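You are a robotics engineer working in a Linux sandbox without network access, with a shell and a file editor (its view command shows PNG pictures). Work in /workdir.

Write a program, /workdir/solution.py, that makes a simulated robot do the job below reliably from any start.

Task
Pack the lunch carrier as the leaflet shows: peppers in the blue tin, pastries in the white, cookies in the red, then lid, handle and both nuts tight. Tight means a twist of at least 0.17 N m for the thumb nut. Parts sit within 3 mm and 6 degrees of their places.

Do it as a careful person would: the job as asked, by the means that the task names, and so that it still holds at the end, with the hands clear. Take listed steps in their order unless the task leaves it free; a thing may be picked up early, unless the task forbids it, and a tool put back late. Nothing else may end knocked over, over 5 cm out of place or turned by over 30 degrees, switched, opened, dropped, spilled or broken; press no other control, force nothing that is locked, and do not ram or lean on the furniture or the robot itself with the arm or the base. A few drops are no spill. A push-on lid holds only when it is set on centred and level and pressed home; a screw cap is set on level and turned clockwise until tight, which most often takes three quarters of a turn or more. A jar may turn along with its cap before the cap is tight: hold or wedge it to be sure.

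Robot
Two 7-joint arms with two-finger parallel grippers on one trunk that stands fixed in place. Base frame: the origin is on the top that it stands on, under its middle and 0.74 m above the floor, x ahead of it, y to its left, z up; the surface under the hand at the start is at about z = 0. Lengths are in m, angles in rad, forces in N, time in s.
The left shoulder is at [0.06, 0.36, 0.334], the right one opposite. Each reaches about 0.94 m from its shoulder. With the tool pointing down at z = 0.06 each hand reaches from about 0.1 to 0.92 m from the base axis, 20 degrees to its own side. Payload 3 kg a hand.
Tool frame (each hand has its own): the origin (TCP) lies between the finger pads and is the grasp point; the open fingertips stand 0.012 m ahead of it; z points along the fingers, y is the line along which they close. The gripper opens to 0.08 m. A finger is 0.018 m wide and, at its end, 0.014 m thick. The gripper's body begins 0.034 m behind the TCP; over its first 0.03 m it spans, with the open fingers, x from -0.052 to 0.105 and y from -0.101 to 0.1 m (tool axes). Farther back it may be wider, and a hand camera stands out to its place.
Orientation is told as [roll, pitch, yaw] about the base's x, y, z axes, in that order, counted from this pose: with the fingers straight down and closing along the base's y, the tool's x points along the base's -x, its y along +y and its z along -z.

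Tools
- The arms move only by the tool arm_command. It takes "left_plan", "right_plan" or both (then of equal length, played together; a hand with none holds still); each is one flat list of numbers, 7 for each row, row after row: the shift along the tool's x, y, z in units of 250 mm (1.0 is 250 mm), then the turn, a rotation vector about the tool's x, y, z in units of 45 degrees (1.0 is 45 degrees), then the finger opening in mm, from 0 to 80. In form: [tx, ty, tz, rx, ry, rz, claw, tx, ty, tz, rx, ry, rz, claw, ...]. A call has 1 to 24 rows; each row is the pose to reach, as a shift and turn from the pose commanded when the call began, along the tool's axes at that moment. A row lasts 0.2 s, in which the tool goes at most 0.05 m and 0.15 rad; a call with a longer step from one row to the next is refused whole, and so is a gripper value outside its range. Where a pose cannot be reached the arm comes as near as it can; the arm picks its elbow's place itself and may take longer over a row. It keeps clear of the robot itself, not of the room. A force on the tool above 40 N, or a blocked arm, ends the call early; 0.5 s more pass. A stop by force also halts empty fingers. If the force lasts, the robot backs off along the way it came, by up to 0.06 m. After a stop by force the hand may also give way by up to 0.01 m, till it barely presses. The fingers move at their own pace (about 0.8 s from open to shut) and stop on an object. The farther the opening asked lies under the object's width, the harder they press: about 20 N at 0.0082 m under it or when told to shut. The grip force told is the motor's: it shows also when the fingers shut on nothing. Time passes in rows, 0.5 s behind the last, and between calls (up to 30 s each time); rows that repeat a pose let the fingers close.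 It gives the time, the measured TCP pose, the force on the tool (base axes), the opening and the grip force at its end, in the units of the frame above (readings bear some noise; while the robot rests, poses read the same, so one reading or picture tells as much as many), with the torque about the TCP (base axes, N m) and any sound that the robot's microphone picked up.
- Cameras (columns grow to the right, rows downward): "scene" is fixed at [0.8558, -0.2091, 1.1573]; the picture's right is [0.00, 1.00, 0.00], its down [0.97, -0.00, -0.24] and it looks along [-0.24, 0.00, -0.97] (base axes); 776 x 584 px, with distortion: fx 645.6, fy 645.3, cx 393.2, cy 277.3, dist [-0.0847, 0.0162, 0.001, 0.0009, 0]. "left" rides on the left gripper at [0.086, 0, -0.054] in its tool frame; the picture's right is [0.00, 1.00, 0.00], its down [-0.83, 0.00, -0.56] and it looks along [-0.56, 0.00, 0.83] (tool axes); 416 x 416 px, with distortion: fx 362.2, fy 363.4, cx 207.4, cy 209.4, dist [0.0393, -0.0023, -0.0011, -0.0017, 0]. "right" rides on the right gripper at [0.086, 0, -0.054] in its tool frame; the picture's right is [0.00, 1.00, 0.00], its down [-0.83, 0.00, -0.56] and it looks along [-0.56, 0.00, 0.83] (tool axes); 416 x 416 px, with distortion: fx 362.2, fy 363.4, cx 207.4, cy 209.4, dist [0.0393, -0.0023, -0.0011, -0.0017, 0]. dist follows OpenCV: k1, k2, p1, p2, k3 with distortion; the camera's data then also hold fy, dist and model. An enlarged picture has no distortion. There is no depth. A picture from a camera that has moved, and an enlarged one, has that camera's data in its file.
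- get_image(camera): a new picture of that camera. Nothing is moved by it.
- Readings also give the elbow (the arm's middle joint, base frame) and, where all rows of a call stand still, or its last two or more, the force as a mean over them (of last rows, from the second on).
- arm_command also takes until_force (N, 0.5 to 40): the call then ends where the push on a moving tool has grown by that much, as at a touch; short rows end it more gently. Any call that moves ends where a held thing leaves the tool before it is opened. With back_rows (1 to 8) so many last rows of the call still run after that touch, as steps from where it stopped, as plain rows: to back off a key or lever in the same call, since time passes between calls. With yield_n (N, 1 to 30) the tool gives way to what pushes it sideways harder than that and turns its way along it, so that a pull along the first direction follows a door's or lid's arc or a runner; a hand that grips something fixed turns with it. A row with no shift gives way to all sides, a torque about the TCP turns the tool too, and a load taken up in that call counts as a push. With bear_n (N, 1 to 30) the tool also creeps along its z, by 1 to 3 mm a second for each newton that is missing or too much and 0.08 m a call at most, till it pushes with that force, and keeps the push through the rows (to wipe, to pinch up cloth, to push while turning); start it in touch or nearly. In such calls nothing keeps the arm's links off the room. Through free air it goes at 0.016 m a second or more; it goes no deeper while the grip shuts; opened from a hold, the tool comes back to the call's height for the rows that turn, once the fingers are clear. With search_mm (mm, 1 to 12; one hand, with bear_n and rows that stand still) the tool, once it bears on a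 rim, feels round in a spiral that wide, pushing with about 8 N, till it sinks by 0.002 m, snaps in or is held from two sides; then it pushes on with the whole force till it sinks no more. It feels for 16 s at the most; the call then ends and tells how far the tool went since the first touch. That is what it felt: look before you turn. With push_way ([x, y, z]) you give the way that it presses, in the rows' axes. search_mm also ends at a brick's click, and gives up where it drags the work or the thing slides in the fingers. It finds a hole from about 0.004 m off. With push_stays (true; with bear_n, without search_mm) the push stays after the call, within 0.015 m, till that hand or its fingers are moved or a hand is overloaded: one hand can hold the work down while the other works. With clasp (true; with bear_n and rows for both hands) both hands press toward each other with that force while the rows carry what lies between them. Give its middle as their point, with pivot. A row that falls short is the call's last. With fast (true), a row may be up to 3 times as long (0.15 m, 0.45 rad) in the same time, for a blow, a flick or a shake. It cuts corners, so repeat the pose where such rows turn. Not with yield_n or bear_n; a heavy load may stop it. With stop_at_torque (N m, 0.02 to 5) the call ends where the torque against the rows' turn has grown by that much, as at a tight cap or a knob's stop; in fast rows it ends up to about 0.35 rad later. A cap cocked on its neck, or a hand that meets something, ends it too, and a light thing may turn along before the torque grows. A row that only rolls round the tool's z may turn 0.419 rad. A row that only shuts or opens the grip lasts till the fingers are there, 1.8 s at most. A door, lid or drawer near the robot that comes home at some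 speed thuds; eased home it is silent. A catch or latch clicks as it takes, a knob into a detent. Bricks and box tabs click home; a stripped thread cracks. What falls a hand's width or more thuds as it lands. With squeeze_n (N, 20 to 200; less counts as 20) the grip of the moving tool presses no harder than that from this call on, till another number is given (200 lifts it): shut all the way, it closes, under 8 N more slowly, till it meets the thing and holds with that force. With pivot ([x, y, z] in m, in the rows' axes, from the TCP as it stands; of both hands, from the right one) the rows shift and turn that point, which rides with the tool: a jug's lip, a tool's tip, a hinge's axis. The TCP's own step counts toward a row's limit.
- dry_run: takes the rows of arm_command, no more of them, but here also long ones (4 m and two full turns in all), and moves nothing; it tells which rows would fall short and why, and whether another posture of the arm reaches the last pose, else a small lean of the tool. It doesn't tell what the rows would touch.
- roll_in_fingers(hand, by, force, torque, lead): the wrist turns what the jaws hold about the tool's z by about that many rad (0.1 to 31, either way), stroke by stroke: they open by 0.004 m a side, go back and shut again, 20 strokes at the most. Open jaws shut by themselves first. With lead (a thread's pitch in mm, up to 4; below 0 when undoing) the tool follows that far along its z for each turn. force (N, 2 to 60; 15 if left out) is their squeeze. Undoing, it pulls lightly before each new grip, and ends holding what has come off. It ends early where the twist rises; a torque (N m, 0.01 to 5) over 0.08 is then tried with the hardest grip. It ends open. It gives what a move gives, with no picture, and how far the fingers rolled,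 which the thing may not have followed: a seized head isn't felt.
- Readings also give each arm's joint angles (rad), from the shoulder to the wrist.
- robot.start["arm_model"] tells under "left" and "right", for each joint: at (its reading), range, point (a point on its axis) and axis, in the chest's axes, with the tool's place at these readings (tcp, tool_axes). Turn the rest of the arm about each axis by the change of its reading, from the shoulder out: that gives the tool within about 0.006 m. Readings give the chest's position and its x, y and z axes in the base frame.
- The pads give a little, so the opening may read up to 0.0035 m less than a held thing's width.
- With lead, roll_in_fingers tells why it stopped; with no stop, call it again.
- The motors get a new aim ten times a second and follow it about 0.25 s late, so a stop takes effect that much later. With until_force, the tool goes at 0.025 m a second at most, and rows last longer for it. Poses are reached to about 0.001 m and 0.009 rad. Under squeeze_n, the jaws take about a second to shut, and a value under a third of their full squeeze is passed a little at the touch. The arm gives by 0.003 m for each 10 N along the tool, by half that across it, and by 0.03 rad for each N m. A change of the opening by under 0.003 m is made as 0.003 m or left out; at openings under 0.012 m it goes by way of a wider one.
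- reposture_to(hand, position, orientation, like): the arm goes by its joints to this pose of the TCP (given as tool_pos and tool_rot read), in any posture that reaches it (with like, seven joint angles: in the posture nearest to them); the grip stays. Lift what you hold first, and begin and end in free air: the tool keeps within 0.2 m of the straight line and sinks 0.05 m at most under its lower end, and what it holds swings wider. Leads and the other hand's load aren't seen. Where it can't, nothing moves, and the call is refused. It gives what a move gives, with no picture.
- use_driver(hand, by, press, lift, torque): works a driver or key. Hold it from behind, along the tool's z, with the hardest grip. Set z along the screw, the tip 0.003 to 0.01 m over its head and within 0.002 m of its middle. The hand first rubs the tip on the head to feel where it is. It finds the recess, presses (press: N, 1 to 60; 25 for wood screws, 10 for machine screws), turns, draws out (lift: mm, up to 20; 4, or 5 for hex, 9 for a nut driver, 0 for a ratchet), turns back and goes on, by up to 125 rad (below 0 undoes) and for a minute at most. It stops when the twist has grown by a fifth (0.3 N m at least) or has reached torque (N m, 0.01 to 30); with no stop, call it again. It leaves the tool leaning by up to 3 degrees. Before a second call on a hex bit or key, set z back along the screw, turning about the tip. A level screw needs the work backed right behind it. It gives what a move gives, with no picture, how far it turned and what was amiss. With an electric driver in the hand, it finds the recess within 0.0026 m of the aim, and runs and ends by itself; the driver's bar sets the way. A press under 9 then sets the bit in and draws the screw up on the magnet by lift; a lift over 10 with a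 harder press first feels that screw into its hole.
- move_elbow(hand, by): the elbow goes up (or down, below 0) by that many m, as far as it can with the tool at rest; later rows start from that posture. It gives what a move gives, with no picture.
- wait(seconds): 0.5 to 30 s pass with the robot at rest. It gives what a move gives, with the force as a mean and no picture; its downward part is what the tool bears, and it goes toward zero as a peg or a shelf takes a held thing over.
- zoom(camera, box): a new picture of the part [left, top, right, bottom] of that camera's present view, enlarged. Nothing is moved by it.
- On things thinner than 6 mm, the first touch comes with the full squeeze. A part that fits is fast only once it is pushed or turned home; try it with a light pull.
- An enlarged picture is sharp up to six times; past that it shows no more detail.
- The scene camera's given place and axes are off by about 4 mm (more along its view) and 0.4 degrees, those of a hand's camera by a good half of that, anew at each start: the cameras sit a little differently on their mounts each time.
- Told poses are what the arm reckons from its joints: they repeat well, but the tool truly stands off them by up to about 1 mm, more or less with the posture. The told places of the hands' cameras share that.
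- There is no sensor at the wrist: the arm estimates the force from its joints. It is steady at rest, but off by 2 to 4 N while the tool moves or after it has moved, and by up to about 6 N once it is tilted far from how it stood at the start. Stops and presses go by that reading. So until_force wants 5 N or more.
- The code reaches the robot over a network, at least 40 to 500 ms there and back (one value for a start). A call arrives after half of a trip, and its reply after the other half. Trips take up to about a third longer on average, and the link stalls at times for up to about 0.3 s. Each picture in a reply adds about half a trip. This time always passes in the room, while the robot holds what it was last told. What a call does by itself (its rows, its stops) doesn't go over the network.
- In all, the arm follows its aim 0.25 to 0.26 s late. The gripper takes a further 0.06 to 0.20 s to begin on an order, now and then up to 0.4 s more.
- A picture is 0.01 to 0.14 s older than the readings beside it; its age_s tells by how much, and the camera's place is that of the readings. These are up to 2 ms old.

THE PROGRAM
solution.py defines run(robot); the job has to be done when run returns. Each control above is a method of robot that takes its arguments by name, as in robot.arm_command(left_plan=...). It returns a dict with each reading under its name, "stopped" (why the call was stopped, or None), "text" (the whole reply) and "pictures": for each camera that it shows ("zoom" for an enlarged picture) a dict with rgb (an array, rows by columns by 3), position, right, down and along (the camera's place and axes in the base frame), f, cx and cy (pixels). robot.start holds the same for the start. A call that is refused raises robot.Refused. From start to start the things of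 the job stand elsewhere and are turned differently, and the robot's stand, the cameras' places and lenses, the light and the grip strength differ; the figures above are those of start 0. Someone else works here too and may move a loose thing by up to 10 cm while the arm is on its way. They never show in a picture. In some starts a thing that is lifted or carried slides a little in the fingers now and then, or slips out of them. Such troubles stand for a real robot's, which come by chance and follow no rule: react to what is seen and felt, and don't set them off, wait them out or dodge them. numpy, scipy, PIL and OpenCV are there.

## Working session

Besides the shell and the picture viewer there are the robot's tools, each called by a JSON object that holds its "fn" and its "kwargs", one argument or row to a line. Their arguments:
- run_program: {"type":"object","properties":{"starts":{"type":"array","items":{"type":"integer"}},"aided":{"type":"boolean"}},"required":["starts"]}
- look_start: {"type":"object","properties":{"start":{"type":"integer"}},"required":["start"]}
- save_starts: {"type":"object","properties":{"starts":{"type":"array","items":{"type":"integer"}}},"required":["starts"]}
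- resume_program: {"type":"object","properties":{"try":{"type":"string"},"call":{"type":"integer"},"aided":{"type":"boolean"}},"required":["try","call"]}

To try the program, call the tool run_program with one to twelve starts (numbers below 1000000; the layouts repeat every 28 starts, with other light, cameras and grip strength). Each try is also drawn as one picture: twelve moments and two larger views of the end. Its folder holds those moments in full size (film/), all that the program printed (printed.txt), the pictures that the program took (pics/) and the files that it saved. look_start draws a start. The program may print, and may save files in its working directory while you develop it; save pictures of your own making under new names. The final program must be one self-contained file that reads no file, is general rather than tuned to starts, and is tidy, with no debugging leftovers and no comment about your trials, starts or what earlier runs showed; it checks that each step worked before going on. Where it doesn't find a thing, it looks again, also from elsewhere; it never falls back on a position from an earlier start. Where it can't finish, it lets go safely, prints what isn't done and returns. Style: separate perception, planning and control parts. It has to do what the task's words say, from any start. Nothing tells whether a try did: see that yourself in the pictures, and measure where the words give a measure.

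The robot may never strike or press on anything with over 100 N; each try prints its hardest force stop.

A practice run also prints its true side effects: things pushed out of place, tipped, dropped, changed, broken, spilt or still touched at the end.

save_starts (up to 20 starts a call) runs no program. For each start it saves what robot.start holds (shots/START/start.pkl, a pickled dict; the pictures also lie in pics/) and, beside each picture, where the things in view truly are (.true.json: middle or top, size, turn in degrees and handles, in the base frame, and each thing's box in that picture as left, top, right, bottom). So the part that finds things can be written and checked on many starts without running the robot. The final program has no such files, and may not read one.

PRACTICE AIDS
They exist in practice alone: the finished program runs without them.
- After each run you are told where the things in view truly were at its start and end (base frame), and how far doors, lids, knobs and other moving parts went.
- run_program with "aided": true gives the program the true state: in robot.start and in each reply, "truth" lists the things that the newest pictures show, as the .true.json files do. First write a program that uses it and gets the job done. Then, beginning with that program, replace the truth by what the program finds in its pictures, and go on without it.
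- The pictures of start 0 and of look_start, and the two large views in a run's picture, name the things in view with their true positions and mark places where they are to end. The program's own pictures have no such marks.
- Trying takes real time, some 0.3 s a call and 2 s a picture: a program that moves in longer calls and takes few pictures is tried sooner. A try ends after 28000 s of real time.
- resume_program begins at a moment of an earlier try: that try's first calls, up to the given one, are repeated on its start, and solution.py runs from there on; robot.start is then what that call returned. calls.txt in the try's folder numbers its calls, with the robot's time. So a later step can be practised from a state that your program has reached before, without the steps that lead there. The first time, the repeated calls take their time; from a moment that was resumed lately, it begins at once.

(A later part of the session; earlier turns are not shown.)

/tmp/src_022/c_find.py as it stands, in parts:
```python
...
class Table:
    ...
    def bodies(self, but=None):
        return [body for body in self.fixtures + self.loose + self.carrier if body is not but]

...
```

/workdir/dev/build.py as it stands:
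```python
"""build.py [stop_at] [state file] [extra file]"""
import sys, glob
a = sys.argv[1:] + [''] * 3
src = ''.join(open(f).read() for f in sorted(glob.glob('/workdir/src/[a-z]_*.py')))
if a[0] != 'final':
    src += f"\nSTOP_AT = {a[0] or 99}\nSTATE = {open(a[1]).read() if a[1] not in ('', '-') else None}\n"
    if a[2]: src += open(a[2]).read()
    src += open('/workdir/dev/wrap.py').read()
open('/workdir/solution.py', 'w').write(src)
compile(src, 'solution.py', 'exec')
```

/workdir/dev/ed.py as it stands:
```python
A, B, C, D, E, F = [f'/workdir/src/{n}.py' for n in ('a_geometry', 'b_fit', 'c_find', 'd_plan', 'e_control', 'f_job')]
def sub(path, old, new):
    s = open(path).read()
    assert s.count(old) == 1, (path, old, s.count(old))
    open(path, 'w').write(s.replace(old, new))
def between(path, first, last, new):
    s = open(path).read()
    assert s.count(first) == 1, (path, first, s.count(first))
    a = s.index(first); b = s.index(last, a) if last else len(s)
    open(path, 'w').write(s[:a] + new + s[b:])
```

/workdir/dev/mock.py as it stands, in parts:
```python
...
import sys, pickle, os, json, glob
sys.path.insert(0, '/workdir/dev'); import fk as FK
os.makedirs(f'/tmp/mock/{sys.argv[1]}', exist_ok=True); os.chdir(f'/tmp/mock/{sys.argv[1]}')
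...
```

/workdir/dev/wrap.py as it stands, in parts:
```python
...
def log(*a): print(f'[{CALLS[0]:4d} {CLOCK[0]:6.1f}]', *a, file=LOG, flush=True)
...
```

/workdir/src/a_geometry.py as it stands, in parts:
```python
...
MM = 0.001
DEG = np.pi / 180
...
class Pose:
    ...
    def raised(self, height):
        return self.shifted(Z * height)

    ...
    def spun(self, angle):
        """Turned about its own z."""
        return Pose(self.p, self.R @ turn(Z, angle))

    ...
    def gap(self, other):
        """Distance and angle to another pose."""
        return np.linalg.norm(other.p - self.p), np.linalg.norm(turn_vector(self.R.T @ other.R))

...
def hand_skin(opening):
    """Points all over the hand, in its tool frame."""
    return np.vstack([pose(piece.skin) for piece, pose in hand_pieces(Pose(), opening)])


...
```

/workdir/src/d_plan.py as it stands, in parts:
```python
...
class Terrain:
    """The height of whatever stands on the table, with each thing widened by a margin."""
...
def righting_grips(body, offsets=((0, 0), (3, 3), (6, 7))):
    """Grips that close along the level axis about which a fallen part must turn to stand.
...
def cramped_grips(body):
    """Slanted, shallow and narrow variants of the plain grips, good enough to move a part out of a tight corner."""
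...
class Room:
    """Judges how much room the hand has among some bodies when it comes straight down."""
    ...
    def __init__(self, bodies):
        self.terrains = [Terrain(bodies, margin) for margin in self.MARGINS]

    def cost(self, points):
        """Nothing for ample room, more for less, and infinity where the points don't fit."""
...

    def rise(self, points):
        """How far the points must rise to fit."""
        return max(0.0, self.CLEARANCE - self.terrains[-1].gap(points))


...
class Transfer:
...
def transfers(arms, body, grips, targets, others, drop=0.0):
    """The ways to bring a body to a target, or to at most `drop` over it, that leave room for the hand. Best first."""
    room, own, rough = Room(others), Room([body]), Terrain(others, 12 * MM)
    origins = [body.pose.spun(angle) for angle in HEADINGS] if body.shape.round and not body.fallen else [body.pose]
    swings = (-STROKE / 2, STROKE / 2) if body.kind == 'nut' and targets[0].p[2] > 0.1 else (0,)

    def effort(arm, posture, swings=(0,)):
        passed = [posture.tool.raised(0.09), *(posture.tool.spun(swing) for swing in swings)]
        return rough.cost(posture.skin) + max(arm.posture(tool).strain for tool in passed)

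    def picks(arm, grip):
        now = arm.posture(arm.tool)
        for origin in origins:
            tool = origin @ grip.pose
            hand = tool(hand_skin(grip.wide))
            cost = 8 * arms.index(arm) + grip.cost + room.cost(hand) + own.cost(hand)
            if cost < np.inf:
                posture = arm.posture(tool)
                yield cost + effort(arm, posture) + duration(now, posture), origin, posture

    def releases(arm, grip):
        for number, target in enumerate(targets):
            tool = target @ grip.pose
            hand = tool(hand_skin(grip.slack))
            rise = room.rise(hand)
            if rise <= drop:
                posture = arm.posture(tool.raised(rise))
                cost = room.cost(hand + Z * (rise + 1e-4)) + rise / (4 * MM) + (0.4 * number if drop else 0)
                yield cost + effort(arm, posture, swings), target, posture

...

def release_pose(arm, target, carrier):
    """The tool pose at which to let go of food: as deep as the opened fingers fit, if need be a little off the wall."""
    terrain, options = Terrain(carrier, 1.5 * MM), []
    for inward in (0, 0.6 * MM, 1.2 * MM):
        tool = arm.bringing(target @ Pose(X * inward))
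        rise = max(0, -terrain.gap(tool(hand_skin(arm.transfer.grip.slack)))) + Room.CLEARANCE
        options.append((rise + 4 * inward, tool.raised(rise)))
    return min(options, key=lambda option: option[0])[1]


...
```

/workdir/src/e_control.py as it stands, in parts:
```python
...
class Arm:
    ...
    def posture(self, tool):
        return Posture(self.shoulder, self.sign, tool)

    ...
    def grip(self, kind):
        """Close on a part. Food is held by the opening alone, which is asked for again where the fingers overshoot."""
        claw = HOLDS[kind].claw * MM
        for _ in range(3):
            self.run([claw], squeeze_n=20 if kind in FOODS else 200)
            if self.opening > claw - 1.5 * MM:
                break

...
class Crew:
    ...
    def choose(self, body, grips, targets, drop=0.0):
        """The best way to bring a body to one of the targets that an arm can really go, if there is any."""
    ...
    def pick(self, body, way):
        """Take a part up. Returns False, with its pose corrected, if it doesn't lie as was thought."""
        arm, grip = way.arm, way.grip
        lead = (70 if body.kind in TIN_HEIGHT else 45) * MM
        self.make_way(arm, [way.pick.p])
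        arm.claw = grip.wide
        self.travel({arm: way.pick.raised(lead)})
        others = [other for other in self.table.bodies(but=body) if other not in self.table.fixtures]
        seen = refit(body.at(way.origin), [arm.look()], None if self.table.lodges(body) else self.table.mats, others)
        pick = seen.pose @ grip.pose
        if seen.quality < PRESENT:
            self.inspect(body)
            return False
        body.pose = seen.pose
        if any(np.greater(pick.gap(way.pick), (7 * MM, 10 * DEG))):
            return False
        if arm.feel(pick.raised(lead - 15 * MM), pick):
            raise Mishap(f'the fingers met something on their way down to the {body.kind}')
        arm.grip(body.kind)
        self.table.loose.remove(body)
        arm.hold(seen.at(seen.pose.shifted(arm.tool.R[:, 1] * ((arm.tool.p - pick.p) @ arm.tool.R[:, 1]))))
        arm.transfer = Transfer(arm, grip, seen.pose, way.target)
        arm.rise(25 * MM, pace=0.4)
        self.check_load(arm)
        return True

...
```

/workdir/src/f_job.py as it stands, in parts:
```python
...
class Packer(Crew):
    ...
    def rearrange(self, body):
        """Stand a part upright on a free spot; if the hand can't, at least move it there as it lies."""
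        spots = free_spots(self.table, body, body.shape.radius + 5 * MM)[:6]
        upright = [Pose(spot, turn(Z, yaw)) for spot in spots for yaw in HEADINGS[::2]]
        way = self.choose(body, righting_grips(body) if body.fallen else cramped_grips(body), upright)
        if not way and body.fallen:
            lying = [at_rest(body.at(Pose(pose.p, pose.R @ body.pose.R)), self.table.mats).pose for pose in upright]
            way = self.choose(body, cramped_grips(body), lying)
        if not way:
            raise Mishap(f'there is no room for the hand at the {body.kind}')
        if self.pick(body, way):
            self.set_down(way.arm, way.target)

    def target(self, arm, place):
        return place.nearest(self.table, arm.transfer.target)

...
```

```bash
cd /workdir; tail -5 /tmp/mock/0/log.txt | cut -c1-250; cat /tmp/m0.txt; grep "choose ->\|rearrange\|=====\| dry" /tmp/mock/22/log.txt | cut -c1-170 | head -70; ps aux | grep mock | head
```

```text
[ 457  529.6] choose -> none cpu 1.3
[ 457  529.6] rearrange pepper
[ 457  529.6] choose pepper  
[ 457  529.6] choose -> none cpu 3.0
[ 457  529.6] choose pepper  
[  24   29.9] ===== 1 packing a blue tin
[  26   29.9] choose -> right pick [ 614.57 -315.31   58.99] h27 lean 0 release [ 404.55 -147.33   55.3 ] h15 lean 0 gripcost 0.0 cpu 0.6
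[  44   59.3] ===== 2 packing a pepper
[  50   65.2] choose -> left pick [663.31 -56.17  40.21] h-140 lean 14 release [ 432.04 -178.71   43.3 ] h-120 lean 13 gripcost 0 cpu 1.3
[  65   87.8] ===== 3 packing a pepper
[  69   91.3] choose -> left pick [653.34  59.17  41.  ] h-90 lean 13 release [ 406.28 -223.65   43.3 ] h-120 lean 13 gripcost 2 cpu 1.1
[  84  114.1] ===== 4 packing a pepper
[  86  114.1] choose -> left pick [471.99 141.05  41.  ] h-90 lean 13 release [ 396.68 -188.3    43.3 ] h-30 lean 13 gripcost 0 cpu 1.1
[ 101  137.7] ===== 5 packing a pepper
[ 105  141.2] choose -> left pick [626.39 237.11  41.  ] h-120 lean 13 release [ 441.63 -214.06   43.3 ] h150 lean 13 gripcost 0 cpu 1.2
[ 120  164.7] ===== 6 packing a white tin
[ 123  166.6] choose -> right pick [ 677.77 -563.76   47.  ] h128 lean 0 release [ 404.55 -147.33   93.2 ] h-165 lean 0 gripcost 0.0 cpu 0.7
[ 141  192.1] ===== 7 packing a pastry
[ 144  196.2] choose -> left pick [579.02 -27.72  29.  ] h-120 lean 6 release [ 439.14 -195.76   81.2 ] h-165 lean 6 gripcost 0 cpu 1.4
[ 159  215.1] ===== 8 packing a pastry
[ 161  215.1] choose -> left pick [573.01 103.64  29.  ] h-15 lean 6 release [ 399.18 -206.6    81.2 ] h15 lean 6 gripcost 0 cpu 1.2
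[ 177  236.3] ===== 9 packing a red tin
[ 180  238.4] choose -> right pick [ 263.02 -326.36   32.87] h-166 lean 30 release [ 404.55 -147.33  125.07] h-165 lean 30 gripcost 10.0 cpu 0.7
[ 199  263.9] ===== 10 packing a cookie
[ 202  266.0] choose -> left pick [501.9  -40.26  24.5 ] h-135 lean 6 release [ 432.14 -178.54  114.7 ] h-120 lean 6 gripcost 0 cpu 1.3
[ 217  283.1] ===== 11 packing a cookie
[ 219  283.1] choose -> left pick [499.04  46.72  24.5 ] h-120 lean 6 release [ 406.18 -223.83  114.7 ] h-120 lean 6 gripcost 2 cpu 1.2
[ 234  301.6] ===== 12 packing a cookie
[ 236  301.6] choose -> left pick [422.86 204.05  24.5 ] h-45 lean 6 release [ 396.51 -188.2   114.7 ] h-30 lean 6 gripcost 0 cpu 1.2
[ 251  322.0] ===== 13 packing a cookie
[ 259  331.9] choose -> left pick [546.31 283.76  19.46] h-59 lean 8 release [ 441.8  -214.16  114.7 ] h150 lean 6 gripcost 0 cpu 1.2
[ 274  351.1] ===== 14 packing a lid
[ 277  353.2] choose -> right pick [ 396.37 -590.82   36.5 ] h30 lean 0 release [ 419.16 -201.18  150.5 ] h30 lean 0 gripcost 0.0 cpu 0.7
[ 295  373.4] ===== 15 packing a handle
[ 300  383.3] choose -> none cpu 1.5
[ 300  383.3] rearrange handle
[ 300  383.3] choose -> none cpu 1.4
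[ 303  386.6] choose -> left pick [344.78 106.21  15.57] h-175 lean 16 release [442.78  78.47  23.11] h155 lean 14 gripcost 5.875 cpu 7.4
[ 322  412.0] choose -> right pick [435.38  81.84  23.19] h155 lean 14 release [ 420.99 -207.94  178.  ] h105 lean 80 gripcost 1.75 cpu 1.4
[ 341  433.9] ===== 16 packing a nut
[ 344  436.2] choose -> left pick [641.51 160.63  23.5 ] h-45 lean 0 release [ 351.6  -219.51  173.5 ] h-165 lean 0 gripcost 0.0 cpu 0.5
[ 363  456.1] ===== 17 packing a nut
[ 365  456.1] choose -> left pick [507.66 224.88  23.5 ] h-120 lean 0 release [ 486.72 -182.85  173.5 ] h-165 lean 0 gripcost 0.0 cpu 0.4
[ 384  475.2] ===== 18 running the second nut down
[ 386  475.2] choose -> left pick [ 486.72 -182.85  173.5 ] h-165 lean 0 release [ 486.72 -182.85  167.3 ] h-165 lean 0 gripcost 0.0 cpu 0.5
[ 428  544.6] ===== 19 tightening the first nut
[ 430  544.6] choose -> left pick [ 351.6  -219.51  173.5 ] h-180 lean 0 release [ 351.6  -219.51  167.3 ] h-165 lean 0 gripcost 0.0 cpu 0.4
[ 474  619.0] ===== 20 tightening the second nut
[ 476  619.0] choose -> left pick [ 486.72 -182.85  168.  ] h-180 lean 0 release [ 486.72 -182.85  167.3 ] h-165 lean 0 gripcost 0.0 cpu 0.5
agent     7434  0.0  0.0   4320  2640 ?        S    19:33   0:00 grep mock
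```

```bash
cd /workdir; grep "choose ->\|rearrange\|=====\| dry\|MISHAP" /tmp/mock/0/log.txt | cut -c1-190 | head -60
```

```text
[  24   29.7] ===== 1 packing a blue tin
[  26   29.7] choose -> right pick [ 596.39 -360.26   58.99] h-175 lean 0 release [ 452.1  -130.91   55.3 ] h-164 lean 0 gripcost 0.0 cpu 0.5
[  44   56.5] ===== 2 packing a pepper
[  47   58.8] choose -> left pick [557.73 -64.59  41.  ] h-135 lean 13 release [ 479.81 -162.09   43.3 ] h-119 lean 13 gripcost 0 cpu 1.1
[  62   80.8] ===== 3 packing a pepper
[  64   80.8] choose -> left pick [566.77 189.05  41.  ] h0 lean 13 release [ 454.36 -207.22   43.3 ] h61 lean 13 gripcost 0 cpu 1.0
[  79  103.6] ===== 4 packing a pepper
[  84  110.0] choose -> none cpu 1.2
[  84  110.0] rearrange pepper
[  84  110.0] choose -> none cpu 2.4
[  86  110.0] choose -> left pick [ 637.66 -102.55   23.2 ] h-96 lean 1 release [640.15 -59.08  31.09] h-96 lean 6 gripcost 0.875 cpu 7.1
[ 101  126.0] choose -> none cpu 1.5
[ 101  126.0] rearrange pepper
[ 101  126.0] choose -> none cpu 3.8
[ 103  126.0] choose -> left pick [640.15 -59.08  31.09] h-96 lean 2 release [640.13 -59.27  31.09] h-96 lean 2 gripcost 0.875 cpu 7.1
[ 116  142.5] choose -> none cpu 1.4
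[ 116  142.5] rearrange pepper
[ 116  142.5] choose -> none cpu 3.9
[ 117  142.5] choose -> left pick [640.13 -59.27  31.09] h-96 lean 2 release [640.13 -59.27  31.09] h-96 lean 2 gripcost 0.875 cpu 7.8
[ 130  158.9] choose -> none cpu 1.7
[ 130  158.9] rearrange pepper
[ 130  158.9] choose -> none cpu 4.3
[ 131  158.9] choose -> left pick [640.13 -59.27  31.09] h-96 lean 2 release [640.13 -59.27  31.09] h-96 lean 2 gripcost 0.875 cpu 8.0
[ 144  175.4] choose -> none cpu 1.6
[ 144  175.4] rearrange pepper
[ 144  175.4] choose -> none cpu 4.2
[ 145  175.4] choose -> left pick [640.13 -59.27  31.09] h-96 lean 2 release [640.13 -59.27  31.09] h-96 lean 2 gripcost 0.875 cpu 8.1
[ 158  191.9] choose -> none cpu 1.6
[ 158  191.9] rearrange pepper
[ 158  191.9] choose -> none cpu 4.2
[ 159  191.9] choose -> left pick [640.13 -59.27  31.09] h-96 lean 2 release [640.13 -59.27  31.09] h-96 lean 2 gripcost 0.875 cpu 8.0
[ 172  208.3] choose -> none cpu 1.1
[ 172  208.3] rearrange pepper
[ 172  208.3] choose -> none cpu 2.8
[ 173  208.3] choose -> left pick [640.13 -59.27  31.09] h-96 lean 2 release [640.13 -59.27  31.09] h-96 lean 2 gripcost 0.875 cpu 5.5
[ 186  224.8] choose -> none cpu 1.0
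[ 186  224.8] rearrange pepper
[ 186  224.8] choose -> none cpu 2.7
[ 187  224.8] choose -> left pick [640.13 -59.27  31.09] h-96 lean 2 release [640.13 -59.27  31.09] h-96 lean 2 gripcost 0.875 cpu 5.0
[ 197  237.6] MISHAP in fetch no pepper could be taken up
[ 211  252.2] choose -> none cpu 1.1
[ 211  252.2] rearrange pepper
[ 211  252.2] choose -> none cpu 2.8
[ 212  252.2] choose -> left pick [640.13 -59.27  31.09] h-96 lean 2 release [640.13 -59.27  31.09] h-96 lean 2 gripcost 0.875 cpu 6.0
[ 225  266.3] choose -> none cpu 1.3
[ 225  266.3] rearrange pepper
[ 225  266.3] choose -> none cpu 3.6
[ 226  266.3] choose -> left pick [640.13 -59.27  31.09] h-96 lean 2 release [640.13 -59.27  31.09] h-96 lean 2 gripcost 0.875 cpu 8.7
[ 239  282.8] choose -> none cpu 1.7
[ 239  282.8] rearrange pepper
[ 239  282.8] choose -> none cpu 4.3
[ 240  282.8] choose -> left pick [640.13 -59.27  31.09] h-96 lean 2 release [640.13 -59.27  31.09] h-96 lean 2 gripcost 0.875 cpu 5.4
[ 253  299.2] choose -> none cpu 1.1
[ 253  299.2] rearrange pepper
[ 253  299.2] choose -> none cpu 2.8
[ 254  299.2] choose -> left pick [640.13 -59.27  31.09] h-96 lean 2 release [640.13 -59.27  31.09] h-96 lean 2 gripcost 0.875 cpu 5.1
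[ 267  315.7] choose -> none cpu 1.2
[ 267  315.7] rearrange pepper
[ 267  315.7] choose -> none cpu 2.9
[ 268  315.7] choose -> left pick [640.13 -59.27  31.09] h-96 lean 2 release [640.13 -59.27  31.09] h-96 lean 2 gripcost 0.875 cpu 5.1
```

```bash
cd /workdir; cat > /tmp/e5.py <<'EOF'
import sys; sys.path.insert(0,'/workdir/dev')
from ed import *
sub(D,'''        self.terrains = [Terrain(bodies, margin) for margin in self.MARGINS]
''','''        self.terrains = [Terrain(bodies, margin) for margin in self.MARGINS]
        self.rough = Terrain(bodies, 12 * MM)
''')
sub(D,'''    def rise(self, points):''','''    def effort(self, arm, posture, swings=()):
        """The charge for the arm's links and joints as it comes down to a posture, and swings the hand there."""
        passed = [posture.tool.raised(0.09), *(posture.tool.spun(swing) for swing in swings)]
        return self.rough.cost(posture.skin) + max(posture.strain, *(arm.posture(tool).strain for tool in passed))

    def rise(self, points):''')
sub(D,"room, own, rough = Room(others), Room([body]), Terrain(others, 12 * MM)","room, own = Room(others), Room([body])")
sub(D,"targets[0].p[2] > 0.1 else (0,)","targets[0].p[2] > 0.1 else ()")
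between(D,"    def effort(arm, posture, swings=(0,)):","    def picks(","")
sub(D,"cost + effort(arm, posture) +","cost + room.effort(arm, posture) +")
sub(D,"cost + effort(arm, posture, swings)","cost + room.effort(arm, posture, swings)")
sub(D,'''def release_pose(arm''','''def handiest(arms, body, poses, others):
    """Of some poses in which a fallen part might be laid down, those from which it can best be stood up."""
    room = Room(others)
    grips = [grip for grip in righting_grips(body, [(0, 0)]) if grip.pose(hand_skin(grip.wide))[:, 2].min() > 4 * MM]

    def cost(arm, pose, grip):
        tool = pose @ grip.pose
        hand = room.cost(tool(hand_skin(grip.wide)))
        return hand + room.effort(arm, arm.posture(tool)) if hand < np.inf else hand

    costs = np.array([min(cost(arm, pose, grip) for arm in arms for grip in grips) for pose in poses])
    return [pose for pose, cost in zip(poses, costs) if cost < costs.min() + 3]


def release_pose(arm''')
sub(F,'''            way = self.choose(body, cramped_grips(body), lying)''','''            way = self.choose(body, cramped_grips(body), handiest(self.arms, body, lying, self.table.bodies(but=body)))''')
sub(D,"if body.kind == 'nut' and targets[0].p[2] > 0.1 else ()","if body.kind == 'nut' and all(target.p[2] > 0.1 for target in targets) else ()")
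EOF
python3 /tmp/e5.py; cat > dev/mocks.sh <<'EOF'
#!/bin/bash
# mocks.sh stop starts...
export OMP_NUM_THREADS=1 OPENBLAS_NUM_THREADS=1
stop=$1; shift
printf '%s\n' "$@" | xargs -P 2 -I{} sh -c "timeout 250 python3 /workdir/dev/mock.py {} $stop > /tmp/m{}.txt 2>&1"
for s in "$@"; do echo "-- $s: $(grep -c '] rearrange' /tmp/mock/$s/log.txt) rearr, $(grep -c ' dry ' /tmp/mock/$s/log.txt) dry"; grep -v "is packed" /tmp/m$s.txt | head -12 | cut -c1-200; done
EOF
chmod +x dev/mocks.sh; dev/mocks.sh 99 0 1 8 10;  grep "choose ->\|rearrange\|=====\| dry\|MISHAP" /tmp/mock/0/log.txt | cut -c1-190 | sed -n 7,22p
```

```text
-- 0: 3 rearr, 0 dry
[512 651] end
start 0 cpu 52 {'elbow': 10.0, 'hinge': 0.686, 'link': 0.039, 'hand': 1.0, 'repost': 0.0}
-- 1: 4 rearr, 0 dry
[528 677] end
start 1 cpu 70 {'elbow': 17.0, 'hinge': 0.682, 'link': 0.022, 'hand': 1.0, 'repost': 0.0}
-- 8: 3 rearr, 0 dry
[516 654] end
start 8 cpu 67 {'elbow': 16.0, 'hinge': 0.739, 'link': 0.031, 'hand': 1.0, 'repost': 0.0}
-- 10: 1 rearr, 0 dry
[314] HAND left -5 [0.41 0.38 0.02]
[315] HAND left -5 [0.41 0.38 0.02]
[468 603] end
start 10 cpu 49 {'elbow': 7.0, 'hinge': 0.507, 'link': 0.026, 'hand': 1.0, 'repost': 0.0}
[  79  103.6] ===== 4 packing a pepper
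[  84  110.0] choose -> none cpu 1.4
[  84  110.0] rearrange pepper
[  84  110.0] choose -> none cpu 2.8
[  86  110.0] choose -> left pick [ 637.66 -102.55   23.2 ] h-96 lean 1 release [653.23 -56.98  31.09] h-66 lean 6 gripcost 0.875 cpu 3.0
[ 100  125.4] choose -> none cpu 1.4
[ 100  125.4] rearrange pepper
[ 103  128.9] choose -> right pick [652.51 -55.38  27.46] h114 lean 34 release [642.76 -33.62  32.09] h120 lean 52 gripcost 0.0 cpu 5.4
[ 120  150.4] choose -> left pick [645.86 -38.99  41.  ] h-60 lean 13 release [ 444.52 -171.93   43.3 ] h-29 lean 13 gripcost 0 cpu 0.9
[ 135  172.3] ===== 5 packing a pepper
[ 139  179.9] choose -> none cpu 1.1
[ 139  179.9] rearrange pepper
[ 141  179.9] choose -> left pick [543.03 299.68  19.33] h-91 lean 28 release [639.31 193.95  32.09] h-90 lean 56 gripcost 0.0 cpu 4.1
[ 154  193.5] choose -> left pick [639.31 187.75  41.  ] h-90 lean 13 release [ 489.64 -197.38   43.3 ] h151 lean 13 gripcost 0 cpu 0.9
[ 169  216.6] ===== 6 packing a white tin
[ 173  219.7] choose -> right pick [ 561.65 -603.68   47.  ] h70 lean 0 release [ 482.07 -238.41   93.2 ] h-164 lean 0 gripcost 0.0 cpu 0.8
```

```bash
cd /workdir; cat > /tmp/e6.py <<'EOF'
import sys; sys.path.insert(0,'/workdir/dev')
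from ed import *
sub(E,'''        if any(np.greater(pick.gap(way.pick), (7 * MM, 10 * DEG))):
''','''        blocked = Terrain(self.table.bodies(but=body), MM).gap(pick(hand_skin(grip.wide))) < 0
        if blocked or any(np.greater(pick.gap(way.pick), (7 * MM, 10 * DEG))):
''')
EOF
python3 /tmp/e6.py
python3 dev/build.py 1
```

```text
(no output)
```

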